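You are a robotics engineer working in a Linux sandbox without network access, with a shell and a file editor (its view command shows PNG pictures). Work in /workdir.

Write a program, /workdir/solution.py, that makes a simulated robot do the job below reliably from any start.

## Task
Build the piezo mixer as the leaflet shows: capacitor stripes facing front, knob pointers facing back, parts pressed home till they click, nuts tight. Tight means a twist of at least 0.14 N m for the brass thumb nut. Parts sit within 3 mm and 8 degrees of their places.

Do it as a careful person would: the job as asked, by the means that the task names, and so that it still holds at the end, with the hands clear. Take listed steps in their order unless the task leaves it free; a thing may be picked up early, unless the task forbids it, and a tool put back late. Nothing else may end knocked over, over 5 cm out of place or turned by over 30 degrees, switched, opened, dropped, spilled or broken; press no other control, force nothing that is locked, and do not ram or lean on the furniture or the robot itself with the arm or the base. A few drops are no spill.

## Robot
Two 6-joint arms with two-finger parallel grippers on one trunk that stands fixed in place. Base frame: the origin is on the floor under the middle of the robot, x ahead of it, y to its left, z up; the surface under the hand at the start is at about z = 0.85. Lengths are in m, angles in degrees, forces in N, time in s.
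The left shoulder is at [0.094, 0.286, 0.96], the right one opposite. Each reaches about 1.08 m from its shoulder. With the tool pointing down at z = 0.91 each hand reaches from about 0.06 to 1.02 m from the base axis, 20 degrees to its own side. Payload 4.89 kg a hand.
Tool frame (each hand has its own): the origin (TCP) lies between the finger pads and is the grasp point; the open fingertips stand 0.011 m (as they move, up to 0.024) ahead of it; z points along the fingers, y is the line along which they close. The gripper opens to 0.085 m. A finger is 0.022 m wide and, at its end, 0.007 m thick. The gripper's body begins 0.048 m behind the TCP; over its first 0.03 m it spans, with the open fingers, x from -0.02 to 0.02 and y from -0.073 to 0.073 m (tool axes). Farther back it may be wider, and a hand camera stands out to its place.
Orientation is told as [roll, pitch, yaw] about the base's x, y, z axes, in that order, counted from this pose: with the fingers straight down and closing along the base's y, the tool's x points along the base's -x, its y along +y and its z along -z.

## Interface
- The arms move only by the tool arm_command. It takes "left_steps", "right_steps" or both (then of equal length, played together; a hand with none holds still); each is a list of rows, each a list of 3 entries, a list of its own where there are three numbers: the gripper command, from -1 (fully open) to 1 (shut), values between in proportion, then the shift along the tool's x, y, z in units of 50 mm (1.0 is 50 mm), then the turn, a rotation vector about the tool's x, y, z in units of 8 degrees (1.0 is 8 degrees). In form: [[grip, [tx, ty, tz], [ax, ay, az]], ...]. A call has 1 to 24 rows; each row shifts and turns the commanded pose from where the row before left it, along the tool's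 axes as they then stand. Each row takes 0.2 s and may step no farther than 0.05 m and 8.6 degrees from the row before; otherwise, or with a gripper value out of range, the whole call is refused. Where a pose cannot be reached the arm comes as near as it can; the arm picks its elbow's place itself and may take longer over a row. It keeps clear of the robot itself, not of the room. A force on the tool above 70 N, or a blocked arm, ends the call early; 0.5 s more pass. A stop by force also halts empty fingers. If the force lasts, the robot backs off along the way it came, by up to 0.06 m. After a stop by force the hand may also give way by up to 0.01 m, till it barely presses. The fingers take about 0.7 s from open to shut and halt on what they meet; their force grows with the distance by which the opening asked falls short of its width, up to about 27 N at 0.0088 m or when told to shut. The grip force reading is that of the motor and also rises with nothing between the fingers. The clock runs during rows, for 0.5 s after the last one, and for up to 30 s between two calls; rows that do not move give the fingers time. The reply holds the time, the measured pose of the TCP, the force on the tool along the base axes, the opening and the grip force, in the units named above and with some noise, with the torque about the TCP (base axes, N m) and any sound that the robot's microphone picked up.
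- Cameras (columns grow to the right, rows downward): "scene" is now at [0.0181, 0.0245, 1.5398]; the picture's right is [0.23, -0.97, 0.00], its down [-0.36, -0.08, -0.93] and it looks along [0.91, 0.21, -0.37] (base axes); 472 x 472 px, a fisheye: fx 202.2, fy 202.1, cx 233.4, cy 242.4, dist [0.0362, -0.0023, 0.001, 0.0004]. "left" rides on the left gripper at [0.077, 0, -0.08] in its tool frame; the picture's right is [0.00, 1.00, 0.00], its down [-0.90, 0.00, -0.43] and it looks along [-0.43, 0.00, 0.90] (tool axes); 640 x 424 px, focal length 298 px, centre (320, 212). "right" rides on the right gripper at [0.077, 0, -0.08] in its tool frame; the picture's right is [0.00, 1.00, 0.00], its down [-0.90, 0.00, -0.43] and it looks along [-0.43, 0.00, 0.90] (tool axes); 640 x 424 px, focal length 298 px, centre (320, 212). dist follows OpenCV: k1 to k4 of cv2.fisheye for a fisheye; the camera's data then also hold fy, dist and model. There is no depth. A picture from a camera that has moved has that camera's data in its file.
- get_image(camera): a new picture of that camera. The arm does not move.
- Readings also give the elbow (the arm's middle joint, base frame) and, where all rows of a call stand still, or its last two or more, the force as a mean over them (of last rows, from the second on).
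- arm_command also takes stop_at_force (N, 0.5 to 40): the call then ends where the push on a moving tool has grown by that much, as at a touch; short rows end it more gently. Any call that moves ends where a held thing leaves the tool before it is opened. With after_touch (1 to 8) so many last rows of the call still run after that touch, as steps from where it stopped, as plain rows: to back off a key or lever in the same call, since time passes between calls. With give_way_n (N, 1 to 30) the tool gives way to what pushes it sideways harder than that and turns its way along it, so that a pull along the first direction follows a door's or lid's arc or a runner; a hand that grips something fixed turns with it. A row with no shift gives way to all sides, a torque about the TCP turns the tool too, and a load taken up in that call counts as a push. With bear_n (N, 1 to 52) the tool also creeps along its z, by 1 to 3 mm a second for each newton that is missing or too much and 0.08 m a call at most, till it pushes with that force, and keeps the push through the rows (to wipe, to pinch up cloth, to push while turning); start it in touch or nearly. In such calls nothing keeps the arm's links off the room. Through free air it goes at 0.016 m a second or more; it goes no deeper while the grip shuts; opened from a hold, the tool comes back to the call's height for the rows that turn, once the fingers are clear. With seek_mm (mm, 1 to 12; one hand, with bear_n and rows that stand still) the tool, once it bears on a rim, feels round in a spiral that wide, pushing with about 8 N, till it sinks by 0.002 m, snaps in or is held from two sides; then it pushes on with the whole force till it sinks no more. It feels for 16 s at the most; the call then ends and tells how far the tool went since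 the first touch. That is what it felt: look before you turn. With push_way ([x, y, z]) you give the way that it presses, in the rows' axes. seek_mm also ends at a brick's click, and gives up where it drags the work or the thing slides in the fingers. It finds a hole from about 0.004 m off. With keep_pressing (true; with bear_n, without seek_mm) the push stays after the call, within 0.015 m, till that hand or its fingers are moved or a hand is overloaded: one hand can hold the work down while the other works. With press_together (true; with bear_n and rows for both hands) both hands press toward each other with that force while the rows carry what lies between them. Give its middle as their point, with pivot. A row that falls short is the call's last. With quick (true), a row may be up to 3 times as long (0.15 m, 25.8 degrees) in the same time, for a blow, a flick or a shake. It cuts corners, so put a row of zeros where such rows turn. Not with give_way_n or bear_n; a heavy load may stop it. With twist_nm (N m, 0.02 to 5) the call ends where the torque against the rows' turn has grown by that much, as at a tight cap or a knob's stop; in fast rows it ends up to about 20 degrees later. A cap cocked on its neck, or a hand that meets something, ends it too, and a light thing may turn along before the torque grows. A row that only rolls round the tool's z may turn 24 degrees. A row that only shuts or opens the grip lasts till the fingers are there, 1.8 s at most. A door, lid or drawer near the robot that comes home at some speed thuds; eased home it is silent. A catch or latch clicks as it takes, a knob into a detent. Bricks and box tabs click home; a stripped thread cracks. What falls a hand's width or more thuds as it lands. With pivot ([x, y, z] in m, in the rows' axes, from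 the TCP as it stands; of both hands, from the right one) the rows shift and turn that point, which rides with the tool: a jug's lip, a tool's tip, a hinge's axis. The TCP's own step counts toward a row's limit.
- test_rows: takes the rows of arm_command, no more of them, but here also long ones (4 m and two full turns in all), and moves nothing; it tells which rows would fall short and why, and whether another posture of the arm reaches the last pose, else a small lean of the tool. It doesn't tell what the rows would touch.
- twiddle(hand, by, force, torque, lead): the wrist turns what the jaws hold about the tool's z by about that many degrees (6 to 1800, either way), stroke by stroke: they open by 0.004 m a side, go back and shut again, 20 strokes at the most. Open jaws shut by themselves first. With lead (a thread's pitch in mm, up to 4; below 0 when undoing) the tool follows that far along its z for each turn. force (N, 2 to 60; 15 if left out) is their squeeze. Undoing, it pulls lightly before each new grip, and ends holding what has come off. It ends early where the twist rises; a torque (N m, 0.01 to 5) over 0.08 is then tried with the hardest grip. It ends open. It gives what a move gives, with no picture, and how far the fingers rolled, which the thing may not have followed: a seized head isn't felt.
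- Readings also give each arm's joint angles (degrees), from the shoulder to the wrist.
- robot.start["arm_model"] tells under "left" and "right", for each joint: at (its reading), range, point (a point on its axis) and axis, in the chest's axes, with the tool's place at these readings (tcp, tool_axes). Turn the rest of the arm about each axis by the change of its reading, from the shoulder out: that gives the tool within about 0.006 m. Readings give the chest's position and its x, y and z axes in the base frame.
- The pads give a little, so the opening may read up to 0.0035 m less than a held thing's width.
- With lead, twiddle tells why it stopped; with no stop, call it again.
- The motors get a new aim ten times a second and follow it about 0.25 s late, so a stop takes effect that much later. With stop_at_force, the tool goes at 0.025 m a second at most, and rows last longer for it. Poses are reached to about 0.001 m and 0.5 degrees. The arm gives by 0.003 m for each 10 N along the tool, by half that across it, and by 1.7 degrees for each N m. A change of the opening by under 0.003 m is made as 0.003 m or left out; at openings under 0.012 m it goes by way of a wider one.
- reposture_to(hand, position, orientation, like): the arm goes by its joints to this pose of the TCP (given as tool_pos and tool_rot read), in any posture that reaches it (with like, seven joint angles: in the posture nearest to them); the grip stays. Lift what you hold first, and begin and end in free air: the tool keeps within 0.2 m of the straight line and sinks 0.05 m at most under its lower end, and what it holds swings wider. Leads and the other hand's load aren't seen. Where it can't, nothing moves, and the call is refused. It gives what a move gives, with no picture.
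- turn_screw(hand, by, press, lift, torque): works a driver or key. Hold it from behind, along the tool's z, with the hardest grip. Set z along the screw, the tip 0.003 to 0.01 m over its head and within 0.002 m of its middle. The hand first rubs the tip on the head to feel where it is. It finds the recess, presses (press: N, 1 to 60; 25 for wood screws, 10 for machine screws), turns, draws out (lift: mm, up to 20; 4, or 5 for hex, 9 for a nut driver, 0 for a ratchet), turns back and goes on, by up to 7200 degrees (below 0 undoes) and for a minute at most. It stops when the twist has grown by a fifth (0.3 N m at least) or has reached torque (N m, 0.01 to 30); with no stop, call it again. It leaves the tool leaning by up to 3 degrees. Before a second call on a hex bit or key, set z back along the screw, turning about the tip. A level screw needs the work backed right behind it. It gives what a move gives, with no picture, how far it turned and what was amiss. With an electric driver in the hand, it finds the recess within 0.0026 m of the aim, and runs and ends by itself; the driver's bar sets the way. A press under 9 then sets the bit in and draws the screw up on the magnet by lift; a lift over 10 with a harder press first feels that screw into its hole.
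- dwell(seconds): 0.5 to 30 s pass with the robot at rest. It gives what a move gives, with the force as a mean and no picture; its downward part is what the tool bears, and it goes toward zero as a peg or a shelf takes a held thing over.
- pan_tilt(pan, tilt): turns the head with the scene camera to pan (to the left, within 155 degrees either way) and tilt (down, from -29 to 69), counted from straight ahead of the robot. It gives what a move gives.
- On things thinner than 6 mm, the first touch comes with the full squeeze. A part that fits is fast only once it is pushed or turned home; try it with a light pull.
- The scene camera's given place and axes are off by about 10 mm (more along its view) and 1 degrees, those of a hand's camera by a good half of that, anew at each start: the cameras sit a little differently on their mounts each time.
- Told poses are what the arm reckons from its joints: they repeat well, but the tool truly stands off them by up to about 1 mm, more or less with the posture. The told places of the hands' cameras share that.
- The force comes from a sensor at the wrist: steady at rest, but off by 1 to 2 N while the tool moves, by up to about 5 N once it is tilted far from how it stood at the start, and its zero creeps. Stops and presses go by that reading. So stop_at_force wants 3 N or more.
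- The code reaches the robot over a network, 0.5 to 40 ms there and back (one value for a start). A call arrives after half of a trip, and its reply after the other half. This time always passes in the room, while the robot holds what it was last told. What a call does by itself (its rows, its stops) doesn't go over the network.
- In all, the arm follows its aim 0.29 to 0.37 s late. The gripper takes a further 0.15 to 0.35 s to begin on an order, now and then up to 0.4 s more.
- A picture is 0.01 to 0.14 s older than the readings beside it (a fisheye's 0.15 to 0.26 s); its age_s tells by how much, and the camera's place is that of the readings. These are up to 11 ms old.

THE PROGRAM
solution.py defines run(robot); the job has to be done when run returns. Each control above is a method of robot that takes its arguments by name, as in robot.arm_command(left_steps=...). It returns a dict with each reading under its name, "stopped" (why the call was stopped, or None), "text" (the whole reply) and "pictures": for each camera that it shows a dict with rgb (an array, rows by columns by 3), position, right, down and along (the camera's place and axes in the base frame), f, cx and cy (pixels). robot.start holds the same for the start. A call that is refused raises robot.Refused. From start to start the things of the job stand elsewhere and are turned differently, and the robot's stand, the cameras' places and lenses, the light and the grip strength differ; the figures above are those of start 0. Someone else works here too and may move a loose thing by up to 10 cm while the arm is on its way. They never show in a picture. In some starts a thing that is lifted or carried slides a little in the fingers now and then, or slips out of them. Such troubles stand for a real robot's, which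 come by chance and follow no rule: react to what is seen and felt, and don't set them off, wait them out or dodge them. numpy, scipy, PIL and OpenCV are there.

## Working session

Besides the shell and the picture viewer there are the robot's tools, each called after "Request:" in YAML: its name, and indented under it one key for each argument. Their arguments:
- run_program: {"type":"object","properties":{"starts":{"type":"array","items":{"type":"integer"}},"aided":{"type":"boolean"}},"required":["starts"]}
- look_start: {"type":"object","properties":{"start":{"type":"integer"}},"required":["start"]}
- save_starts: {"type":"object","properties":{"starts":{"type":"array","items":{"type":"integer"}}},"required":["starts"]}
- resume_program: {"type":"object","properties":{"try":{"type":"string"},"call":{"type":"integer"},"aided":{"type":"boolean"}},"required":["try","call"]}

Start 0 reads:
time: 0.0
left_tool_pos: [0.5709, 0.4105, 1.1049]
left_tool_rot: [0.0, 0.1, 0.0]
left_force: [0.0, 0.0, 0.0]
left_torque: [0.0, 0.0, 0.0]
left_gripper_width: 0.0852
left_gripper_force: 0.0
left_joint angles: [-14.1, 0.4, 0.0, 95.2, 95.5, 90.1, -14.1]
left_elbow: [0.065, 0.414, 1.3847]
right_tool_pos: [0.4734, -0.029, 1.1493]
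right_tool_rot: [-0.1, 0.1, 0.0]
right_force: [0.0, 0.0, 0.0]
right_torque: [0.0, 0.0, 0.0]
right_gripper_width: 0.0852
right_gripper_force: 0.0
right_joint angles: [29.8, 8.4, 0.0, 80.0, 88.3, 90.0, 29.8]
right_elbow: [0.11, -0.383, 1.3799]
chest position: [0.0, -0.0, 0.9598]
chest axes: [[1.0, -0.0002, 0.0], [0.0002, 1.0, 0.0], [0.0, 0.0, 1.0]]
head pan, tilt: [13.3, 21.5]
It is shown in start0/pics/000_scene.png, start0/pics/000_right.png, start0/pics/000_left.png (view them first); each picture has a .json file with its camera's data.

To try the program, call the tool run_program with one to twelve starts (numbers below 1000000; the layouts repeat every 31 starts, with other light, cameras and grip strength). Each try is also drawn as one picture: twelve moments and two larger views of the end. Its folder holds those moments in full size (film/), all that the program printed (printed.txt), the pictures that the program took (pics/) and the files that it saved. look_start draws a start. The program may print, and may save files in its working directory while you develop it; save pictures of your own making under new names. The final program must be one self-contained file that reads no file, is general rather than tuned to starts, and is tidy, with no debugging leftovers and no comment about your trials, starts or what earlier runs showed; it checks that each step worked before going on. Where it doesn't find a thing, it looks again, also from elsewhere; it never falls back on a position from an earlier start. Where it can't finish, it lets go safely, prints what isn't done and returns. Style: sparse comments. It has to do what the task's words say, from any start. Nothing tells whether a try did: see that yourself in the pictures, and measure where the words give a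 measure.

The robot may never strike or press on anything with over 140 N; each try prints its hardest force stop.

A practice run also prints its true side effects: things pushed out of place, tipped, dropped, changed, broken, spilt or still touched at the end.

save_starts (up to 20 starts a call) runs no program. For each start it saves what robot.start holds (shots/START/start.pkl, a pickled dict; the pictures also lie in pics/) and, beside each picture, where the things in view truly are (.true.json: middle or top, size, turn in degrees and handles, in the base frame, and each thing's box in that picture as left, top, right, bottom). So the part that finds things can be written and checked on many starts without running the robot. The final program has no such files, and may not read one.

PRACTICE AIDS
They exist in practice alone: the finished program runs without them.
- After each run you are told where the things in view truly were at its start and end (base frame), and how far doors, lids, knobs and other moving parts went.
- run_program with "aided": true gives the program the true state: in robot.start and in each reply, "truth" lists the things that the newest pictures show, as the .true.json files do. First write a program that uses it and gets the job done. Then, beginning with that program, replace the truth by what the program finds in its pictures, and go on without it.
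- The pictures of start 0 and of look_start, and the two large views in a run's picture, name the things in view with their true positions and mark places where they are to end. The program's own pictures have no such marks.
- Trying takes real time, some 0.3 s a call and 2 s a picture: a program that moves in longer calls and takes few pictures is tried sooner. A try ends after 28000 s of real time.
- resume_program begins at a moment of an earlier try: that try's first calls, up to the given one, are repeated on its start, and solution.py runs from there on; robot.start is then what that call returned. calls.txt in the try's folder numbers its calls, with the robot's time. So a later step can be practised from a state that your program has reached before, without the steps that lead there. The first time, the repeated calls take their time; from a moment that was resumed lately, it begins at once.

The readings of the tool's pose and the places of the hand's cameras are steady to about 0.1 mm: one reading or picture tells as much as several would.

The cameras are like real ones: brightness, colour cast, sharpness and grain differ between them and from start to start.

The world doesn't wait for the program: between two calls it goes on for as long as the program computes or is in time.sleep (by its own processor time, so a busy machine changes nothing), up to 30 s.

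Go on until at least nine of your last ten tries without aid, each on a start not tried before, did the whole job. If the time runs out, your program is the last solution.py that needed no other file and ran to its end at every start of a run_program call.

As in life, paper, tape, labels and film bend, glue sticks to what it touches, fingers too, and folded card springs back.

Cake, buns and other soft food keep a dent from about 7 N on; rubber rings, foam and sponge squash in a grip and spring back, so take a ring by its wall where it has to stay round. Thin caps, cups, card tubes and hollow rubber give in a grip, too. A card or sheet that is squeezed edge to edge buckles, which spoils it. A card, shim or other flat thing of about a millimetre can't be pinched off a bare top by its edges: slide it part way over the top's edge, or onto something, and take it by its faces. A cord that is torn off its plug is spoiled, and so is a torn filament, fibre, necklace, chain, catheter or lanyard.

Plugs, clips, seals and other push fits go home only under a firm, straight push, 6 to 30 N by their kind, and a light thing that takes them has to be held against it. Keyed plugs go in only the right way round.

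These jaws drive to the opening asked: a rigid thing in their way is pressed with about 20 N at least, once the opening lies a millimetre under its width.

```bash
cd /workdir; ls -laR . | head -50; cat start0/pics/*.json; nproc; python3 -V
```

```text
.:
total 16
drwxr-xr-x  4 agent agent 4096 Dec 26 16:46 .
drwxr-xr-x 22 root  root  4096 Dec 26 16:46 ..
drwxr-xr-x  2 agent agent 4096 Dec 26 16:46 pics
drwxr-xr-x  3 agent agent 4096 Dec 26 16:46 start0

./pics:
total 8
drwxr-xr-x 2 agent agent 4096 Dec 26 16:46 .
drwxr-xr-x 4 agent agent 4096 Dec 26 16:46 ..

./start0:
total 12
drwxr-xr-x 3 agent agent 4096 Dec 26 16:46 .
drwxr-xr-x 4 agent agent 4096 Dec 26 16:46 ..
drwxr-xr-x 2 agent agent 4096 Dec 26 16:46 pics

./start0/pics:
total 976
drwxr-xr-x 2 agent agent   4096 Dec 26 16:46 .
drwxr-xr-x 3 agent agent   4096 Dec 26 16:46 ..
-rw-r--r-- 1 agent agent    193 Jan  1  1970 000_left.json
-rw-r--r-- 1 agent agent 340973 Jan  1  1970 000_left.png
-rw-r--r-- 1 agent agent    196 Jan  1  1970 000_right.json
-rw-r--r-- 1 agent agent 329982 Jan  1  1970 000_right.png
-rw-r--r-- 1 agent agent    272 Jan  1  1970 000_scene.json
-rw-r--r-- 1 agent agent 300166 Jan  1  1970 000_scene.png
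{"position": [0.4948, 0.4106, 1.184], "right": [0.0017, 1.0, 0.0013], "down": [0.9031, -0.0021, 0.4295], "along": [0.4295, 0.0005, -0.9031], "f": 297.8, "cx": 320.0, "cy": 212.0, "age_s": 0.11}{"position": [0.3956, -0.0298, 1.2293], "right": [0.0016, 1.0, -0.0008], "down": [0.9033, -0.0011, 0.429], "along": [0.429, -0.0014, -0.9033], "f": 297.8, "cx": 320.0, "cy": 212.0, "age_s": 0.107}{"position": [0.0181, 0.0245, 1.5398], "right": [0.229, -0.9734, 0.0], "down": [-0.3561, -0.0838, -0.9307], "along": [0.9059, 0.2131, -0.3658], "f": 202.2, "cx": 233.4, "cy": 242.4, "fy": 202.1, "dist": [0.0362, -0.0023, 0.001, 0.0004], "model": "fisheye", "age_s": 0.218}2
Python 3.13.15
```

View /workdir/start0/pics/000_scene.png

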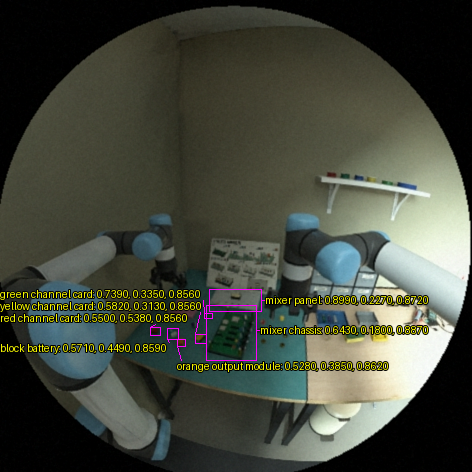

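View /workdir/start0/pics/000_right.png

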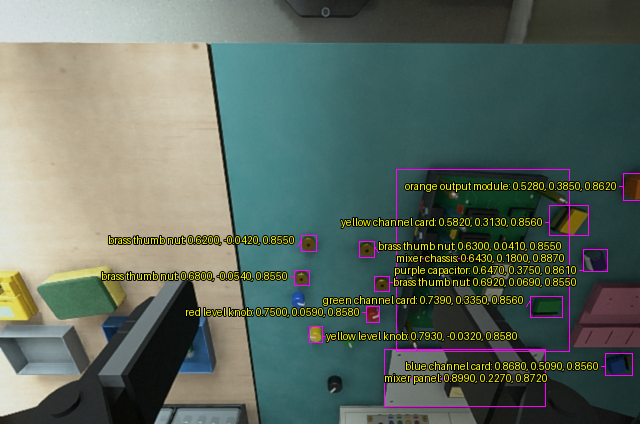

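View /workdir/start0/pics/000_left.png

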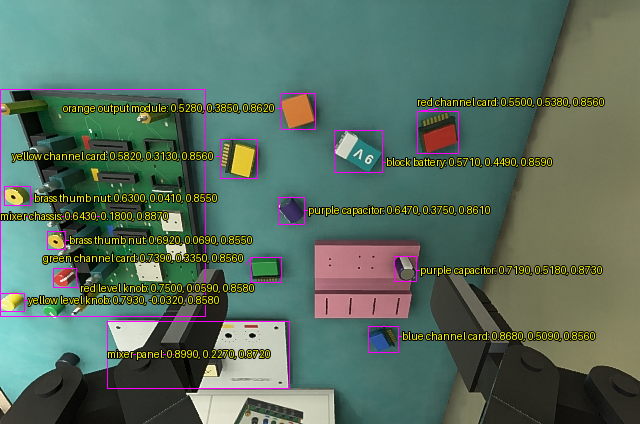

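Request:
save_starts:
  starts: [0,1,2,3,4,5,6,7,8,9,10,11,12,13,14,15,16,17,18,19]

```text
shots/0: start.pkl, pics/000_scene.true.json, pics/000_right.true.json, pics/000_left.true.json
shots/1: start.pkl, pics/000_scene.true.json, pics/000_right.true.json, pics/000_left.true.json
shots/2: start.pkl, pics/000_scene.true.json, pics/000_right.true.json, pics/000_left.true.json
shots/3: start.pkl, pics/000_scene.true.json, pics/000_right.true.json, pics/000_left.true.json
shots/4: start.pkl, pics/000_scene.true.json, pics/000_right.true.json, pics/000_left.true.json
shots/5: start.pkl, pics/000_scene.true.json, pics/000_right.true.json, pics/000_left.true.json
shots/6: start.pkl, pics/000_scene.true.json, pics/000_right.true.json, pics/000_left.true.json
shots/7: start.pkl, pics/000_scene.true.json, pics/000_right.true.json, pics/000_left.true.json
shots/8: start.pkl, pics/000_scene.true.json, pics/000_right.true.json, pics/000_left.true.json
shots/9: start.pkl, pics/000_scene.true.json, pics/000_right.true.json, pics/000_left.true.json
shots/10: start.pkl, pics/000_scene.true.json, pics/000_right.true.json, pics/000_left.true.json
shots/11: start.pkl, pics/000_scene.true.json, pics/000_right.true.json, pics/000_left.true.json
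shots/12: start.pkl, pics/000_scene.true.json, pics/000_right.true.json, pics/000_left.true.json
shots/13: start.pkl, pics/000_scene.true.json, pics/000_right.true.json, pics/000_left.true.json
shots/14: start.pkl, pics/000_scene.true.json, pics/000_right.true.json, pics/000_left.true.json
shots/15: start.pkl, pics/000_scene.true.json, pics/000_right.true.json, pics/000_left.true.json
shots/16: start.pkl, pics/000_scene.true.json, pics/000_right.true.json, pics/000_left.true.json
shots/17: start.pkl, pics/000_scene.true.json, pics/000_right.true.json, pics/000_left.true.json
shots/18: start.pkl, pics/000_scene.true.json, pics/000_right.true.json, pics/000_left.true.json
shots/19: start.pkl, pics/000_scene.true.json, pics/000_right.true.json, pics/000_left.true.json
```

```bash
cd /workdir; ls shots/0 shots/0/pics; cat shots/0/pics/000_left.true.json; echo; cat shots/0/pics/000_right.true.json; echo; cat shots/0/pics/000_scene.true.json; python3 -c "
import pickle
d=pickle.load(open('shots/0/start.pkl','rb'))
for k,v in d.items():
    if k!='pictures': print(k,':',v)
for k,v in d['pictures'].items(): print(k,{a:(b if a!='rgb' else b.shape) for a,b in v.items()})
"
```

```text
shots/0:
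pics
start.pkl

shots/0/pics:
000_left.json
000_left.png
000_left.true.json
000_right.json
000_right.png
000_right.true.json
000_scene.json
000_scene.png
000_scene.true.json
{"time_s": 0.0, "things": [{"name": "mixer chassis", "centre": [0.643, 0.18, 0.887], "size": [0.26, 0.15, 0.074], "yaw": -3.0, "tilt": 0, "foot_top_z": [0.85, 0.924], "box": [0, 89, 205, 316]}, {"name": "mixer panel", "centre": [0.899, 0.227, 0.872], "size": [0.26, 0.15, 0.021], "yaw": -90.0, "tilt": 0, "foot_top_z": [0.862, 0.883], "box": [107, 321, 289, 388]}, {"name": "block battery", "centre": [0.571, 0.449, 0.859], "size": [0.048, 0.026, 0.017], "yaw": -119.0, "tilt": 0, "foot_top_z": [0.85, 0.867], "box": [334, 130, 382, 172]}, {"name": "purple capacitor", "centre": [0.719, 0.518, 0.873], "size": [0.022, 0.022, 0.032], "yaw": -90.0, "tilt": 0, "foot_top_z": [0.857, 0.889], "box": [394, 256, 416, 281]}, {"name": "purple capacitor", "centre": [0.647, 0.375, 0.861], "size": [0.022, 0.022, 0.032], "yaw": 18.0, "tilt": 90, "foot_top_z": [0.85, 0.872], "box": [278, 197, 304, 224]}, {"name": "orange output module", "centre": [0.528, 0.385, 0.862], "size": [0.028, 0.028, 0.024], "yaw": -73.0, "tilt": 0, "foot_top_z": [0.85, 0.873], "box": [281, 93, 315, 129]}, {"name": "red channel card", "centre": [0.55, 0.538, 0.856], "size": [0.012, 0.04, 0.036], "yaw": -160.0, "tilt": 90, "foot_top_z": [0.85, 0.862], "box": [417, 111, 458, 153]}, {"name": "yellow channel card", "centre": [0.582, 0.313, 0.856], "size": [0.012, 0.04, 0.036], "yaw": -106.0, "tilt": 90, "foot_top_z": [0.85, 0.862], "box": [220, 139, 257, 178]}, {"name": "green channel card", "centre": [0.739, 0.335, 0.856], "size": [0.012, 0.04, 0.036], "yaw": 3.0, "tilt": 90, "foot_top_z": [0.85, 0.862], "box": [250, 257, 281, 282]}, {"name": "blue channel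 card", "centre": [0.868, 0.509, 0.856], "size": [0.012, 0.04, 0.036], "yaw": 119.0, "tilt": 90, "foot_top_z": [0.85, 0.862], "box": [368, 326, 398, 352]}, {"name": "brass thumb nut", "centre": [0.63, 0.041, 0.855], "size": [0.021, 0.02, 0.01], "yaw": 75.0, "tilt": 0, "foot_top_z": [0.85, 0.86], "box": [4, 186, 30, 205]}, {"name": "brass thumb nut", "centre": [0.62, -0.042, 0.855], "size": [0.021, 0.02, 0.01], "yaw": -121.0, "tilt": 0, "foot_top_z": [0.85, 0.86]}, {"name": "brass thumb nut", "centre": [0.692, 0.069, 0.855], "size": [0.021, 0.02, 0.01], "yaw": -129.0, "tilt": 0, "foot_top_z": [0.85, 0.86], "box": [47, 231, 65, 249]}, {"name": "brass thumb nut", "centre": [0.68, -0.054, 0.855], "size": [0.021, 0.02, 0.01], "yaw": -77.0, "tilt": 0, "foot_top_z": [0.85, 0.86]}, {"name": "red level knob", "centre": [0.75, 0.059, 0.858], "size": [0.02, 0.019, 0.016], "yaw": 28.0, "tilt": 0, "foot_top_z": [0.85, 0.866], "box": [53, 268, 76, 287]}, {"name": "yellow level knob", "centre": [0.793, -0.032, 0.858], "size": [0.02, 0.019, 0.016], "yaw": 167.0, "tilt": 0, "foot_top_z": [0.85, 0.866], "box": [0, 293, 24, 311]}]}
{"time_s": 0.0, "things": [{"name": "mixer chassis", "centre": [0.643, 0.18, 0.887], "size": [0.26, 0.15, 0.074], "yaw": -3.0, "tilt": 0, "foot_top_z": [0.85, 0.924], "box": [396, 169, 569, 351]}, {"name": "mixer panel", "centre": [0.899, 0.227, 0.872], "size": [0.26, 0.15, 0.021], "yaw": -90.0, "tilt": 0, "foot_top_z": [0.862, 0.883], "box": [384, 349, 545, 406]}, {"name": "block battery", "centre": [0.571, 0.449, 0.859], "size": [0.048, 0.026, 0.017], "yaw": -119.0, "tilt": 0, "foot_top_z": [0.85, 0.867]}, {"name": "purple capacitor", "centre": [0.719, 0.518, 0.873], "size": [0.022, 0.022, 0.032], "yaw": -90.0, "tilt": 0, "foot_top_z": [0.857, 0.889]}, {"name":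 "purple capacitor", "centre": [0.647, 0.375, 0.861], "size": [0.022, 0.022, 0.032], "yaw": 18.0, "tilt": 90, "foot_top_z": [0.85, 0.872], "box": [583, 249, 607, 271]}, {"name": "orange output module", "centre": [0.528, 0.385, 0.862], "size": [0.028, 0.028, 0.024], "yaw": -73.0, "tilt": 0, "foot_top_z": [0.85, 0.873], "box": [623, 173, 640, 200]}, {"name": "red channel card", "centre": [0.55, 0.538, 0.856], "size": [0.012, 0.04, 0.036], "yaw": -160.0, "tilt": 90, "foot_top_z": [0.85, 0.862]}, {"name": "yellow channel card", "centre": [0.582, 0.313, 0.856], "size": [0.012, 0.04, 0.036], "yaw": -106.0, "tilt": 90, "foot_top_z": [0.85, 0.862], "box": [549, 205, 588, 235]}, {"name": "green channel card", "centre": [0.739, 0.335, 0.856], "size": [0.012, 0.04, 0.036], "yaw": 3.0, "tilt": 90, "foot_top_z": [0.85, 0.862], "box": [530, 296, 562, 317]}, {"name": "blue channel card", "centre": [0.868, 0.509, 0.856], "size": [0.012, 0.04, 0.036], "yaw": 119.0, "tilt": 90, "foot_top_z": [0.85, 0.862], "box": [605, 353, 632, 375]}, {"name": "brass thumb nut", "centre": [0.63, 0.041, 0.855], "size": [0.021, 0.02, 0.01], "yaw": 75.0, "tilt": 0, "foot_top_z": [0.85, 0.86], "box": [359, 241, 374, 257]}, {"name": "brass thumb nut", "centre": [0.62, -0.042, 0.855], "size": [0.021, 0.02, 0.01], "yaw": -121.0, "tilt": 0, "foot_top_z": [0.85, 0.86], "box": [301, 235, 316, 251]}, {"name": "brass thumb nut", "centre": [0.692, 0.069, 0.855], "size": [0.021, 0.02, 0.01], "yaw": -129.0, "tilt": 0, "foot_top_z": [0.85, 0.86], "box": [374, 276, 389, 291]}, {"name": "brass thumb nut", "centre": [0.68, -0.054, 0.855], "size": [0.021, 0.02, 0.01], "yaw": -77.0, "tilt": 0, "foot_top_z": [0.85, 0.86], "box": [294, 270, 309, 285]}, {"name": "red level knob", "centre": [0.75, 0.059, 0.858], "size": [0.02, 0.019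, 0.016], "yaw": 28.0, "tilt": 0, "foot_top_z": [0.85, 0.866], "box": [366, 306, 379, 322]}, {"name": "yellow level knob", "centre": [0.793, -0.032, 0.858], "size": [0.02, 0.019, 0.016], "yaw": 167.0, "tilt": 0, "foot_top_z": [0.85, 0.866], "box": [309, 326, 322, 342]}]}
{"time_s": 0.0, "things": [{"name": "mixer chassis", "centre": [0.643, 0.18, 0.887], "size": [0.26, 0.15, 0.074], "yaw": -3.0, "tilt": 0, "foot_top_z": [0.85, 0.924], "box": [206, 305, 256, 360]}, {"name": "mixer panel", "centre": [0.899, 0.227, 0.872], "size": [0.26, 0.15, 0.021], "yaw": -90.0, "tilt": 0, "foot_top_z": [0.862, 0.883], "box": [209, 289, 261, 311]}, {"name": "block battery", "centre": [0.571, 0.449, 0.859], "size": [0.048, 0.026, 0.017], "yaw": -119.0, "tilt": 0, "foot_top_z": [0.85, 0.867], "box": [167, 328, 178, 339]}, {"name": "purple capacitor", "centre": [0.719, 0.518, 0.873], "size": [0.022, 0.022, 0.032], "yaw": -90.0, "tilt": 0, "foot_top_z": [0.857, 0.889]}, {"name": "purple capacitor", "centre": [0.647, 0.375, 0.861], "size": [0.022, 0.022, 0.032], "yaw": 18.0, "tilt": 90, "foot_top_z": [0.85, 0.872]}, {"name": "orange output module", "centre": [0.528, 0.385, 0.862], "size": [0.028, 0.028, 0.024], "yaw": -73.0, "tilt": 0, "foot_top_z": [0.85, 0.873], "box": [177, 339, 185, 346]}, {"name": "red channel card", "centre": [0.55, 0.538, 0.856], "size": [0.012, 0.04, 0.036], "yaw": -160.0, "tilt": 90, "foot_top_z": [0.85, 0.862], "box": [150, 327, 160, 335]}, {"name": "yellow channel card", "centre": [0.582, 0.313, 0.856], "size": [0.012, 0.04, 0.036], "yaw": -106.0, "tilt": 90, "foot_top_z": [0.85, 0.862], "box": [195, 334, 206, 343]}, {"name": "green channel card", "centre": [0.739, 0.335, 0.856], "size": [0.012, 0.04, 0.036], "yaw": 3.0, "tilt": 90, "foot_top_z": [0.85, 0.862], "box":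 [204, 313, 212, 318]}, {"name": "blue channel card", "centre": [0.868, 0.509, 0.856], "size": [0.012, 0.04, 0.036], "yaw": 119.0, "tilt": 90, "foot_top_z": [0.85, 0.862]}, {"name": "brass thumb nut", "centre": [0.63, 0.041, 0.855], "size": [0.021, 0.02, 0.01], "yaw": 75.0, "tilt": 0, "foot_top_z": [0.85, 0.86]}, {"name": "brass thumb nut", "centre": [0.62, -0.042, 0.855], "size": [0.021, 0.02, 0.01], "yaw": -121.0, "tilt": 0, "foot_top_z": [0.85, 0.86]}, {"name": "brass thumb nut", "centre": [0.692, 0.069, 0.855], "size": [0.021, 0.02, 0.01], "yaw": -129.0, "tilt": 0, "foot_top_z": [0.85, 0.86]}, {"name": "brass thumb nut", "centre": [0.68, -0.054, 0.855], "size": [0.021, 0.02, 0.01], "yaw": -77.0, "tilt": 0, "foot_top_z": [0.85, 0.86]}, {"name": "red level knob", "centre": [0.75, 0.059, 0.858], "size": [0.02, 0.019, 0.016], "yaw": 28.0, "tilt": 0, "foot_top_z": [0.85, 0.866]}, {"name": "yellow level knob", "centre": [0.793, -0.032, 0.858], "size": [0.02, 0.019, 0.016], "yaw": 167.0, "tilt": 0, "foot_top_z": [0.85, 0.866]}]}stopped : None
text : time: 0.0
left_tool_pos: [0.5709, 0.4105, 1.1049]
left_tool_rot: [0.0, 0.1, 0.0]
left_force: [0.0, 0.0, 0.0]
left_torque: [0.0, 0.0, 0.0]
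left_gripper_width: 0.0852
left_gripper_force: 0.0
left_joint angles: [-14.1, 0.4, 0.0, 95.2, 95.5, 90.1, -14.1]
left_elbow: [0.065, 0.414, 1.3847]
right_tool_pos: [0.4734, -0.029, 1.1493]
right_tool_rot: [-0.1, 0.1, 0.0]
right_force: [0.0, 0.0, 0.0]
right_torque: [0.0, 0.0, 0.0]
right_gripper_width: 0.0852
right_gripper_force: 0.0
right_joint angles: [29.8, 8.4, 0.0, 80.0, 88.3, 90.0, 29.8]
right_elbow: [0.11, -0.383, 1.3799]
chest position: [0.0, -0.0, 0.9598]
chest axes: [[1.0, -0.0002, 0.0], [0.0002, 1.0, 0.0], [0.0, 0.0, 1.0]]
head pan, tilt: [13.3, 21.5]
time : 0.0
left_tool_pos : [0.5709, 0.4105, 1.1049]
left_tool_rot : [0.0, 0.1, 0.0]
left_force : [0.0, 0.0, 0.0]
left_torque : [0.0, 0.0, 0.0]
left_gripper_width : 0.0852
left_gripper_force : 0.0
left_joint angles : [-14.1, 0.4, 0.0, 95.2, 95.5, 90.1, -14.1]
left_elbow : [0.065, 0.414, 1.3847]
right_tool_pos : [0.4734, -0.029, 1.1493]
right_tool_rot : [-0.1, 0.1, 0.0]
right_force : [0.0, 0.0, 0.0]
right_torque : [0.0, 0.0, 0.0]
right_gripper_width : 0.0852
right_gripper_force : 0.0
right_joint angles : [29.8, 8.4, 0.0, 80.0, 88.3, 90.0, 29.8]
right_elbow : [0.11, -0.383, 1.3799]
chest position : [0.0, -0.0, 0.9598]
chest axes : [[1.0, -0.0002, 0.0], [0.0002, 1.0, 0.0], [0.0, 0.0, 1.0]]
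head pan, tilt : [13.3, 21.5]
arm_model : {'left': {'at': [-14.12, 0.41, 0.0, 95.16, 95.52, 90.06, -14.14], 'range': [[-170.0, 170.0], [-95.0, 112.0], [0.0, 0.0], [2.0, 164.0], [-66.0, 273.0], [-170.0, 170.0], [-175.0, 175.0]], 'point': [[0.06, 0.42, 0.0], [0.0937, 0.2862, 0.0], [0.0937, 0.2862, 0.0], [0.0646, 0.4139, 0.425], [0.443, 0.5091, 0.3869], [0.474, 0.3859, 0.3869], [0.5708, 0.4104, 0.2869]], 'axis': [[0.0, 0.0, -1.0], [-0.2439, 0.9698, 0.0], [0.0, 0.0, 0.0], [-0.2439, 0.9698, 0.0], [0.2439, -0.9698, 0.0], [0.9698, 0.2439, -0.0009], [0.0011, -0.0007, 1.0]], 'slides': [False, False, False, False, False, False, False], 'tcp': [0.5707, 0.4105, 0.1448], 'tool_axes': [[-1.0, 0.0005, 0.0011], [0.0005, 1.0, 0.0007], [-0.0011, 0.0007, -1.0]]}, 'right': {'at': [29.81, 8.37, 0.0, 80.04, 88.28, 90.04, 29.83], 'range': [[-170.0, 170.0], [-95.0, 112.0], [0.0, 0.0], [2.0, 164.0], [-66.0, 273.0], [-170.0, 170.0], [-175.0, 175.0]], 'point': [[0.06, -0.42, 0.0], [-0.0086, -0.3003, 0.0], [-0.0086, -0.3003, 0.0], [0.1102, -0.3832, 0.4205], [0.4502, -0.1884, 0.4314], [0.387, -0.0782, 0.4314], [0.4736, -0.0286, 0.3311]], 'axis': [[0.0, 0.0, 1.0], [-0.4971, 0.8677, 0.0], [0.0, 0.0, 0.0], [-0.4971, 0.8677, 0.0], [0.4971, -0.8677, 0.0], [-0.8677, -0.4971, 0.0022], [-0.0016, -0.0016, -1.0]], 'slides': [False, False, False, False, False, False, False], 'tcp': [0.4734, -0.0289, 0.1891], 'tool_axes': [[-1.0, 0.0003, 0.0016], [0.0003, 1.0, -0.0016], [-0.0016, -0.0016, -1.0]]}}
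scene {'position': array([0.0181, 0.0245, 1.5398]), 'right': array([ 0.229 , -0.9734,  0.    ]), 'down': array([-0.3561, -0.0838, -0.9307]), 'along': array([ 0.9059,  0.2131, -0.3658]), 'f': 202.2, 'cx': 233.4, 'cy': 242.4, 'fy': 202.1, 'dist': array([ 0.0362, -0.0023,  0.001 ,  0.0004]), 'model': 'fisheye', 'age_s': 0.218, 'rgb': (472, 472, 3)}
right {'position': array([ 0.3956, -0.0298,  1.2293]), 'right': array([ 1.6e-03,  1.0e+00, -8.0e-04]), 'down': array([ 0.9033, -0.0011,  0.429 ]), 'along': array([ 0.429 , -0.0014, -0.9033]), 'f': 297.8, 'cx': 320.0, 'cy': 212.0, 'age_s': 0.107, 'rgb': (424, 640, 3)}
left {'position': array([0.4948, 0.4106, 1.184 ]), 'right': array([0.0017, 1.    , 0.0013]), 'down': array([ 0.9031, -0.0021,  0.4295]), 'along': array([ 4.295e-01,  5.000e-04, -9.031e-01]), 'f': 297.8, 'cx': 320.0, 'cy': 212.0, 'age_s': 0.11, 'rgb': (424, 640, 3)}
```

Request:
save_starts:
  starts: [20,21,22,23,24,25,26,27,28,29,30]

```text
shots/20: start.pkl, pics/000_scene.true.json, pics/000_right.true.json, pics/000_left.true.json
shots/21: start.pkl, pics/000_scene.true.json, pics/000_right.true.json, pics/000_left.true.json
shots/22: start.pkl, pics/000_scene.true.json, pics/000_right.true.json, pics/000_left.true.json
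shots/23: start.pkl, pics/000_scene.true.json, pics/000_right.true.json, pics/000_left.true.json
shots/24: start.pkl, pics/000_scene.true.json, pics/000_right.true.json, pics/000_left.true.json
shots/25: start.pkl, pics/000_scene.true.json, pics/000_right.true.json, pics/000_left.true.json
shots/26: start.pkl, pics/000_scene.true.json, pics/000_right.true.json, pics/000_left.true.json
shots/27: start.pkl, pics/000_scene.true.json, pics/000_right.true.json, pics/000_left.true.json
shots/28: start.pkl, pics/000_scene.true.json, pics/000_right.true.json, pics/000_left.true.json
shots/29: start.pkl, pics/000_scene.true.json, pics/000_right.true.json, pics/000_left.true.json
shots/30: start.pkl, pics/000_scene.true.json, pics/000_right.true.json, pics/000_left.true.json
```

```bash
cd /workdir; mkdir -p tmp; cat > mont.py <<'E'
import sys,cv2,numpy as np
def mont(files,out,cols=2,scale=1.0,crop=None,label=True):
    ims=[]
    for f in files:
        im=cv2.imread(f) if isinstance(f,str) else f
        if crop: im=im[crop[1]:crop[3],crop[0]:crop[2]]
        im=cv2.resize(im,None,fx=scale,fy=scale,interpolation=cv2.INTER_CUBIC if scale>1 else cv2.INTER_AREA)
        if label and isinstance(f,str): cv2.putText(im,'/'.join(f.split('/')[-3:]),(3,12),0,0.4,(0,255,255),1)
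        ims.append(im)
    h=max(i.shape[0] for i in ims);w=max(i.shape[1] for i in ims)
    rows=(len(ims)+cols-1)//cols
    M=np.zeros((rows*h,cols*w,3),np.uint8)
    for k,i in enumerate(ims): M[k//cols*h:k//cols*h+i.shape[0],k%cols*w:k%cols*w+i.shape[1]]=i
    cv2.imwrite(out,M)
if __name__=='__main__':
    out=sys.argv[1];cols=int(sys.argv[2]);sc=float(sys.argv[3])
    a=sys.argv[4:];crop=None
    if a[0].startswith('c='): crop=[int(x) for x in a[0][2:].split(',')];a=a[1:]
    mont(a,out,cols,sc,crop)
E
python3 mont.py tmp/a.png 1 2.5 shots/0/pics/000_left.png
python3 mont.py tmp/b.png 3 1 shots/{1,2,3}/pics/000_left.png shots/{1,2,3}/pics/000_right.png shots/{1,2,3}/pics/000_scene.png
python3 mont.py tmp/c.png 1 6 c=140,220,400,400 shots/0/pics/000_scene.png
python3 - <<'E'
import json,pickle
for s in range(31):
    T={}
    for c in ['left','right','scene']:
        for t in json.load(open(f'shots/{s}/pics/000_{c}.true.json'))['things']:
            T[(t['name'],tuple(t['centre']))]=t
    d=pickle.load(open(f'shots/{s}/start.pkl','rb'))
    print(s,d['left_tool_pos'],d['right_tool_pos'],d['chest position'],d['head pan, tilt'])
    if s<8:
      for t in T.values(): print('   ',t['name'],t['centre'],t['size'],t['yaw'],t['tilt'],t['foot_top_z'])
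E
```

```text
0 [0.5709, 0.4105, 1.1049] [0.4734, -0.029, 1.1493] [0.0, -0.0, 0.9598] [13.3, 21.5]
    mixer chassis [0.643, 0.18, 0.887] [0.26, 0.15, 0.074] -3.0 0 [0.85, 0.924]
    mixer panel [0.899, 0.227, 0.872] [0.26, 0.15, 0.021] -90.0 0 [0.862, 0.883]
    block battery [0.571, 0.449, 0.859] [0.048, 0.026, 0.017] -119.0 0 [0.85, 0.867]
    purple capacitor [0.719, 0.518, 0.873] [0.022, 0.022, 0.032] -90.0 0 [0.857, 0.889]
    purple capacitor [0.647, 0.375, 0.861] [0.022, 0.022, 0.032] 18.0 90 [0.85, 0.872]
    orange output module [0.528, 0.385, 0.862] [0.028, 0.028, 0.024] -73.0 0 [0.85, 0.873]
    red channel card [0.55, 0.538, 0.856] [0.012, 0.04, 0.036] -160.0 90 [0.85, 0.862]
    yellow channel card [0.582, 0.313, 0.856] [0.012, 0.04, 0.036] -106.0 90 [0.85, 0.862]
    green channel card [0.739, 0.335, 0.856] [0.012, 0.04, 0.036] 3.0 90 [0.85, 0.862]
    blue channel card [0.868, 0.509, 0.856] [0.012, 0.04, 0.036] 119.0 90 [0.85, 0.862]
    brass thumb nut [0.63, 0.041, 0.855] [0.021, 0.02, 0.01] 75.0 0 [0.85, 0.86]
    brass thumb nut [0.62, -0.042, 0.855] [0.021, 0.02, 0.01] -121.0 0 [0.85, 0.86]
    brass thumb nut [0.692, 0.069, 0.855] [0.021, 0.02, 0.01] -129.0 0 [0.85, 0.86]
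    brass thumb nut [0.68, -0.054, 0.855] [0.021, 0.02, 0.01] -77.0 0 [0.85, 0.86]
    red level knob [0.75, 0.059, 0.858] [0.02, 0.019, 0.016] 28.0 0 [0.85, 0.866]
    yellow level knob [0.793, -0.032, 0.858] [0.02, 0.019, 0.016] 167.0 0 [0.85, 0.866]
1 [0.3421, 0.4447, 1.1368] [0.4744, 0.0197, 1.1146] [-0.0001, -0.0001, 0.9601] [20.3, 45.9]
    mixer chassis [0.545, 0.287, 0.887] [0.26, 0.15, 0.074] 24.0 0 [0.85, 0.924]
    mixer panel [0.787, 0.331, 0.872] [0.26, 0.15, 0.021] -91.0 0 [0.862, 0.883]
    block battery [0.864, 0.571, 0.859] [0.048, 0.026, 0.017] 175.0 0 [0.85, 0.867]
    purple capacitor [0.619, 0.522, 0.873] [0.022, 0.022, 0.032] -90.0 0 [0.857, 0.889]
    orange output module [0.548, 0.546, 0.862] [0.028, 0.028, 0.024] 5.0 0 [0.85, 0.873]
    red channel card [0.587, 0.67, 0.856] [0.012, 0.04, 0.036] -66.0 90 [0.85, 0.862]
    yellow channel card [0.764, 0.51, 0.856] [0.012, 0.04, 0.036] -24.0 90 [0.85, 0.862]
    blue channel card [0.786, 0.667, 0.856] [0.012, 0.04, 0.036] -40.0 90 [0.85, 0.862]
    brass thumb nut [0.58, 0.124, 0.855] [0.021, 0.02, 0.01] -72.0 0 [0.85, 0.86]
    brass thumb nut [0.478, 0.111, 0.855] [0.021, 0.02, 0.01] -77.0 0 [0.85, 0.86]
    brass thumb nut [0.654, 0.131, 0.855] [0.021, 0.02, 0.01] -139.0 0 [0.85, 0.86]
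    brass thumb nut [0.593, 0.076, 0.855] [0.021, 0.02, 0.01] -68.0 0 [0.85, 0.86]
    red level knob [0.66, 0.077, 0.858] [0.02, 0.019, 0.016] 23.0 0 [0.85, 0.866]
    yellow level knob [0.814, 0.122, 0.858] [0.02, 0.019, 0.016] -141.0 0 [0.85, 0.866]
    green level knob [0.721, 0.151, 0.858] [0.02, 0.019, 0.016] -85.0 0 [0.85, 0.866]
    blue level knob [0.708, 0.067, 0.858] [0.02, 0.019, 0.016] -48.0 0 [0.85, 0.866]
2 [0.4622, 0.3168, 1.1344] [0.5424, -0.1416, 1.1429] [-0.0, -0.0, 0.9597] [10.7, 42.9]
    mixer chassis [0.691, 0.172, 0.887] [0.26, 0.15, 0.074] -174.0 0 [0.85, 0.924]
    mixer panel [0.941, 0.188, 0.872] [0.26, 0.15, 0.021] -87.0 0 [0.862, 0.883]
    purple capacitor [0.769, 0.468, 0.873] [0.022, 0.022, 0.032] -90.0 0 [0.857, 0.889]
    purple capacitor [0.764, 0.303, 0.861] [0.022, 0.022, 0.032] -67.0 90 [0.85, 0.872]
    orange output module [0.64, 0.392, 0.862] [0.028, 0.028, 0.024] 20.0 0 [0.85, 0.873]
    red channel card [0.673, 0.528, 0.856] [0.012, 0.04, 0.036] 84.0 90 [0.85, 0.862]
    yellow channel card [0.707, 0.343, 0.856] [0.012, 0.04, 0.036] 8.0 90 [0.85, 0.862]
    green channel card [0.625, 0.325, 0.856] [0.012, 0.04, 0.036] -143.0 90 [0.85, 0.862]
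    blue channel card [0.951, 0.456, 0.856] [0.012, 0.04, 0.036] 21.0 90 [0.85, 0.862]
    brass thumb nut [0.657, -0.014, 0.855] [0.021, 0.02, 0.01] -58.0 0 [0.85, 0.86]
    brass thumb nut [0.716, -0.047, 0.855] [0.021, 0.02, 0.01] -88.0 0 [0.85, 0.86]
    brass thumb nut [0.805, -0.084, 0.855] [0.021, 0.02, 0.01] -76.0 0 [0.85, 0.86]
    red level knob [0.732, -0.093, 0.858] [0.02, 0.019, 0.016] -47.0 0 [0.85, 0.866]
    yellow level knob [0.904, -0.064, 0.858] [0.02, 0.019, 0.016] -124.0 0 [0.85, 0.866]
    green level knob [0.766, -0.03, 0.858] [0.02, 0.019, 0.016] -107.0 0 [0.85, 0.866]
    blue level knob [0.821, -0.154, 0.858] [0.02, 0.019, 0.016] 155.0 0 [0.85, 0.866]
3 [0.5365, 0.3424, 1.1795] [0.4626, -0.1055, 1.1871] [0.0002, -0.0001, 0.9599] [14.3, 37.3]
    mixer chassis [0.727, 0.167, 0.887] [0.26, 0.15, 0.074] -88.0 0 [0.85, 0.924]
    mixer panel [0.899, 0.232, 0.871] [0.26, 0.15, 0.021] 90.0 2 [0.856, 0.887]
    block battery [0.862, 0.408, 0.859] [0.048, 0.026, 0.017] 143.0 0 [0.85, 0.867]
    purple capacitor [0.718, 0.502, 0.873] [0.022, 0.022, 0.032] -96.0 0 [0.857, 0.889]
    purple capacitor [0.615, 0.347, 0.861] [0.022, 0.022, 0.032] -164.0 90 [0.846, 0.876]
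    orange output module [0.759, 0.562, 0.862] [0.028, 0.028, 0.024] 109.0 0 [0.85, 0.873]
    red channel card [0.939, 0.455, 0.856] [0.012, 0.04, 0.036] -129.0 90 [0.85, 0.862]
    yellow channel card [0.602, 0.284, 0.856] [0.012, 0.04, 0.036] -97.0 90 [0.85, 0.862]
    green channel card [0.749, 0.33, 0.856] [0.012, 0.04, 0.036] -88.0 90 [0.85, 0.862]
    blue channel card [0.6, 0.131, 0.856] [0.012, 0.04, 0.036] 128.0 90 [0.85, 0.862]
    brass thumb nut [0.602, 0.074, 0.855] [0.021, 0.02, 0.01] -62.0 0 [0.85, 0.86]
    brass thumb nut [0.614, 0.004, 0.855] [0.021, 0.02, 0.01] -6.0 0 [0.85, 0.86]
    brass thumb nut [0.72, -0.021, 0.855] [0.021, 0.02, 0.01] 167.0 0 [0.85, 0.86]
    brass thumb nut [0.683, -0.064, 0.855] [0.021, 0.02, 0.01] -84.0 0 [0.85, 0.86]
    red level knob [0.831, -0.083, 0.858] [0.02, 0.019, 0.016] -67.0 0 [0.85, 0.866]
    yellow level knob [0.764, -0.086, 0.858] [0.02, 0.019, 0.016] -24.0 0 [0.85, 0.866]
4 [0.5476, 0.4286, 1.1776] [0.3876, 0.0209, 1.1805] [0.0001, -0.0002, 0.9599] [16.2, 41.4]
    mixer chassis [0.634, 0.27, 0.887] [0.26, 0.15, 0.074] -151.0 0 [0.85, 0.924]
    mixer panel [0.891, 0.269, 0.872] [0.26, 0.15, 0.021] -87.0 0 [0.862, 0.883]
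    block battery [0.885, 0.585, 0.859] [0.048, 0.026, 0.017] 75.0 0 [0.85, 0.867]
    purple capacitor [0.719, 0.568, 0.873] [0.022, 0.022, 0.032] -90.0 0 [0.857, 0.889]
    purple capacitor [0.719, 0.472, 0.873] [0.022, 0.022, 0.032] -90.0 0 [0.857, 0.889]
    orange output module [0.551, 0.449, 0.862] [0.028, 0.028, 0.024] 9.0 0 [0.85, 0.873]
    red channel card [0.622, 0.466, 0.856] [0.012, 0.04, 0.036] -104.0 90 [0.85, 0.862]
    yellow channel card [0.888, 0.439, 0.856] [0.012, 0.04, 0.036] -156.0 90 [0.85, 0.862]
    green channel card [0.954, 0.45, 0.856] [0.012, 0.04, 0.036] 66.0 90 [0.85, 0.862]
    blue channel card [0.723, 0.636, 0.856] [0.012, 0.04, 0.036] -149.0 90 [0.85, 0.862]
    brass thumb nut [0.647, 0.089, 0.855] [0.021, 0.02, 0.01] -118.0 0 [0.85, 0.86]
    brass thumb nut [0.725, 0.027, 0.855] [0.021, 0.02, 0.01] -79.0 0 [0.85, 0.86]
    brass thumb nut [0.764, 0.1, 0.855] [0.021, 0.02, 0.01] -102.0 0 [0.85, 0.86]
    brass thumb nut [0.646, 0.017, 0.855] [0.021, 0.02, 0.01] 171.0 0 [0.85, 0.86]
    red level knob [0.775, 0.022, 0.858] [0.02, 0.019, 0.016] -61.0 0 [0.85, 0.866]
    yellow level knob [0.862, 0.072, 0.858] [0.02, 0.019, 0.016] -65.0 0 [0.85, 0.866]
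5 [0.5315, 0.3351, 1.1132] [0.4686, -0.0746, 1.1882] [0.0002, 0.0, 0.9601] [16.4, 44.4]
    mixer chassis [0.604, 0.165, 0.887] [0.26, 0.15, 0.074] -54.0 0 [0.85, 0.924]
    mixer panel [0.845, 0.162, 0.872] [0.26, 0.15, 0.021] -90.0 0 [0.862, 0.883]
    block battery [0.584, 0.557, 0.859] [0.048, 0.026, 0.017] 26.0 0 [0.85, 0.867]
    purple capacitor [0.712, 0.457, 0.873] [0.022, 0.022, 0.032] -93.0 0 [0.857, 0.889]
    purple capacitor [0.708, 0.361, 0.873] [0.022, 0.022, 0.032] -93.0 0 [0.857, 0.889]
    orange output module [0.501, 0.358, 0.862] [0.028, 0.028, 0.024] -16.0 0 [0.85, 0.873]
    red channel card [0.471, 0.469, 0.856] [0.012, 0.04, 0.036] -74.0 90 [0.85, 0.862]
    yellow channel card [0.75, 0.553, 0.856] [0.012, 0.04, 0.036] -139.0 90 [0.85, 0.862]
    green channel card [0.573, 0.372, 0.856] [0.012, 0.04, 0.036] 95.0 90 [0.85, 0.862]
    blue channel card [0.894, 0.384, 0.856] [0.012, 0.04, 0.036] 63.0 90 [0.85, 0.862]
    brass thumb nut [0.649, -0.013, 0.855] [0.021, 0.02, 0.01] -86.0 0 [0.85, 0.86]
    brass thumb nut [0.588, -0.09, 0.855] [0.021, 0.02, 0.01] -59.0 0 [0.85, 0.86]
    brass thumb nut [0.588, -0.024, 0.855] [0.021, 0.02, 0.01] -70.0 0 [0.85, 0.86]
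    brass thumb nut [0.706, -0.072, 0.855] [0.021, 0.02, 0.01] 131.0 0 [0.85, 0.86]
    red level knob [0.756, -0.082, 0.858] [0.02, 0.019, 0.016] -41.0 0 [0.85, 0.866]
    yellow level knob [0.828, -0.045, 0.858] [0.02, 0.019, 0.016] -169.0 0 [0.85, 0.866]
6 [0.5674, 0.3838, 1.1586] [0.4627, -0.1053, 1.1751] [0.0001, 0.0001, 0.9599] [7.7, 40.0]
    mixer chassis [0.516, 0.15, 0.887] [0.26, 0.15, 0.074] -3.0 0 [0.85, 0.924]
    mixer panel [0.748, 0.175, 0.872] [0.26, 0.15, 0.021] -90.0 0 [0.862, 0.883]
    block battery [0.632, 0.346, 0.859] [0.048, 0.026, 0.017] -162.0 0 [0.85, 0.867]
    purple capacitor [0.462, 0.469, 0.873] [0.022, 0.022, 0.032] -90.0 0 [0.857, 0.889]
    purple capacitor [0.463, 0.373, 0.873] [0.022, 0.022, 0.032] -90.0 0 [0.857, 0.889]
    orange output module [0.607, 0.478, 0.862] [0.028, 0.028, 0.024] 63.0 0 [0.85, 0.873]
    red channel card [0.605, 0.538, 0.856] [0.012, 0.04, 0.036] -161.0 90 [0.85, 0.862]
    yellow channel card [0.743, 0.505, 0.856] [0.012, 0.04, 0.036] 94.0 90 [0.85, 0.862]
    green channel card [0.727, 0.377, 0.856] [0.012, 0.04, 0.036] -103.0 90 [0.85, 0.862]
    blue channel card [0.752, 0.436, 0.856] [0.012, 0.04, 0.036] 85.0 90 [0.85, 0.862]
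    brass thumb nut [0.506, -0.031, 0.855] [0.021, 0.02, 0.01] -113.0 0 [0.85, 0.86]
    brass thumb nut [0.551, 0.001, 0.855] [0.021, 0.02, 0.01] 115.0 0 [0.85, 0.86]
    brass thumb nut [0.592, -0.025, 0.855] [0.021, 0.02, 0.01] -92.0 0 [0.85, 0.86]
    brass thumb nut [0.616, 0.017, 0.855] [0.021, 0.02, 0.01] -105.0 0 [0.85, 0.86]
    red level knob [0.688, -0.1, 0.858] [0.02, 0.019, 0.016] -63.0 0 [0.85, 0.866]
    yellow level knob [0.763, -0.036, 0.858] [0.02, 0.019, 0.016] 28.0 0 [0.85, 0.866]
7 [0.4181, 0.3737, 1.1531] [0.548, -0.1182, 1.0987] [0.0001, -0.0001, 0.9599] [11.5, 42.4]
    mixer chassis [0.641, 0.165, 0.887] [0.26, 0.15, 0.074] 69.0 0 [0.85, 0.924]
    mixer panel [0.893, 0.162, 0.872] [0.26, 0.15, 0.021] -91.0 0 [0.862, 0.883]
    block battery [0.639, 0.431, 0.859] [0.048, 0.026, 0.017] -23.0 0 [0.85, 0.867]
    purple capacitor [0.741, 0.459, 0.873] [0.022, 0.022, 0.032] -94.0 0 [0.857, 0.889]
    purple capacitor [0.734, 0.363, 0.873] [0.022, 0.022, 0.032] -95.0 0 [0.857, 0.889]
    orange output module [0.919, 0.35, 0.862] [0.028, 0.028, 0.024] -11.0 0 [0.85, 0.873]
    red channel card [0.895, 0.518, 0.856] [0.012, 0.04, 0.036] 7.0 90 [0.85, 0.862]
    yellow channel card [0.768, 0.455, 0.871] [0.012, 0.04, 0.036] 173.0 39 [0.853, 0.888]
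    green channel card [0.992, 0.434, 0.856] [0.012, 0.04, 0.036] 67.0 90 [0.85, 0.862]
    blue channel card [0.772, 0.53, 0.856] [0.012, 0.04, 0.036] -41.0 90 [0.85, 0.862]
    brass thumb nut [0.686, -0.022, 0.855] [0.021, 0.02, 0.01] -92.0 0 [0.85, 0.86]
    brass thumb nut [0.6, -0.042, 0.855] [0.021, 0.02, 0.01] -109.0 0 [0.85, 0.86]
    brass thumb nut [0.746, -0.013, 0.855] [0.021, 0.02, 0.01] -98.0 0 [0.85, 0.86]
    brass thumb nut [0.649, -0.074, 0.855] [0.021, 0.02, 0.01] -70.0 0 [0.85, 0.86]
    red level knob [0.732, -0.074, 0.858] [0.02, 0.019, 0.016] 151.0 0 [0.85, 0.866]
    yellow level knob [0.778, -0.051, 0.858] [0.02, 0.019, 0.016] -171.0 0 [0.85, 0.866]
8 [0.4114, 0.4309, 1.2024] [0.474, -0.0155, 1.1522] [-0.0, -0.0, 0.9602] [24.4, 41.6]
9 [0.4226, 0.3692, 1.1891] [0.5482, -0.117, 1.1288] [0.0001, 0.0001, 0.9601] [14.6, 40.8]
10 [0.4606, 0.3192, 1.2039] [0.4669, -0.0825, 1.1888] [-0.0001, -0.0, 0.96] [13.5, 41.2]
11 [0.4529, 0.3298, 1.16] [0.4737, -0.0251, 1.162] [-0.0, 0.0001, 0.9598] [10.7, 51.5]
12 [0.4817, 0.349, 1.1774] [0.387, -0.0294, 1.1918] [-0.0, -0.0001, 0.96] [9.7, 40.9]
13 [0.5455, 0.405, 1.192] [0.4733, -0.0238, 1.1298] [-0.0002, 0.0001, 0.96] [40.9, 58.2]
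14 [0.5671, 0.3896, 1.1996] [0.5449, -0.1332, 1.1059] [0.0001, -0.0, 0.9601] [36.5, 46.4]
15 [0.4154, 0.3766, 1.0997] [0.4742, -0.013, 1.1105] [0.0, 0.0001, 0.9598] [13.1, 43.1]
16 [0.5869, 0.426, 1.1578] [0.5509, -0.1053, 1.1313] [-0.0, -0.0001, 0.9599] [11.6, 41.0]
17 [0.4787, 0.3965, 1.2012] [0.4705, -0.0602, 1.1269] [0.0, 0.0001, 0.9598] [18.3, 43.7]
18 [0.5009, 0.4283, 1.1799] [0.4714, -0.0525, 1.1414] [0.0002, -0.0001, 0.96] [32.0, 51.4]
19 [0.3573, 0.4322, 1.1385] [0.4713, 0.0501, 1.1424] [-0.0, 0.0002, 0.9599] [27.3, 47.9]
20 [0.443, 0.4761, 1.1245] [0.3859, -0.0425, 1.1858] [-0.0002, 0.0002, 0.96] [19.4, 43.2]
21 [0.4298, 0.3598, 1.1286] [0.4097, -0.5517, 1.1123] [-0.0, -0.0, 0.9601] [8.4, 42.8]
22 [0.4708, 0.3038, 1.1416] [0.5494, -0.1114, 1.1123] [0.0001, 0.0001, 0.96] [14.1, 42.7]
23 [0.4258, 0.3653, 1.1738] [0.4742, 0.0005, 1.1422] [-0.0, -0.0002, 0.9599] [16.2, 43.4]
24 [0.5304, 0.3216, 1.1629] [0.5475, -0.1216, 1.1449] [-0.0001, -0.0, 0.9599] [35.7, 41.6]
25 [0.4914, 0.5509, 1.1799] [0.3874, 0.0082, 1.1984] [-0.0, 0.0002, 0.9601] [12.9, 42.4]
26 [0.6089, 0.488, 1.1176] [0.4719, -0.0461, 1.1792] [-0.0001, 0.0002, 0.9599] [13.9, 42.5]
27 [0.5441, 0.4169, 1.1658] [0.4694, -0.0718, 1.1292] [-0.0001, 0.0001, 0.96] [17.0, 48.7]
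28 [0.4615, 0.318, 1.1067] [0.4702, -0.064, 1.1266] [-0.0001, 0.0001, 0.9599] [9.8, 41.1]
29 [0.4807, 0.3782, 1.1148] [0.4698, -0.0652, 1.1276] [-0.0, -0.0001, 0.96] [10.1, 42.6]
30 [0.5778, 0.4004, 1.1839] [0.4678, -0.0808, 1.1381] [-0.0001, -0.0, 0.96] [17.2, 45.5]
```

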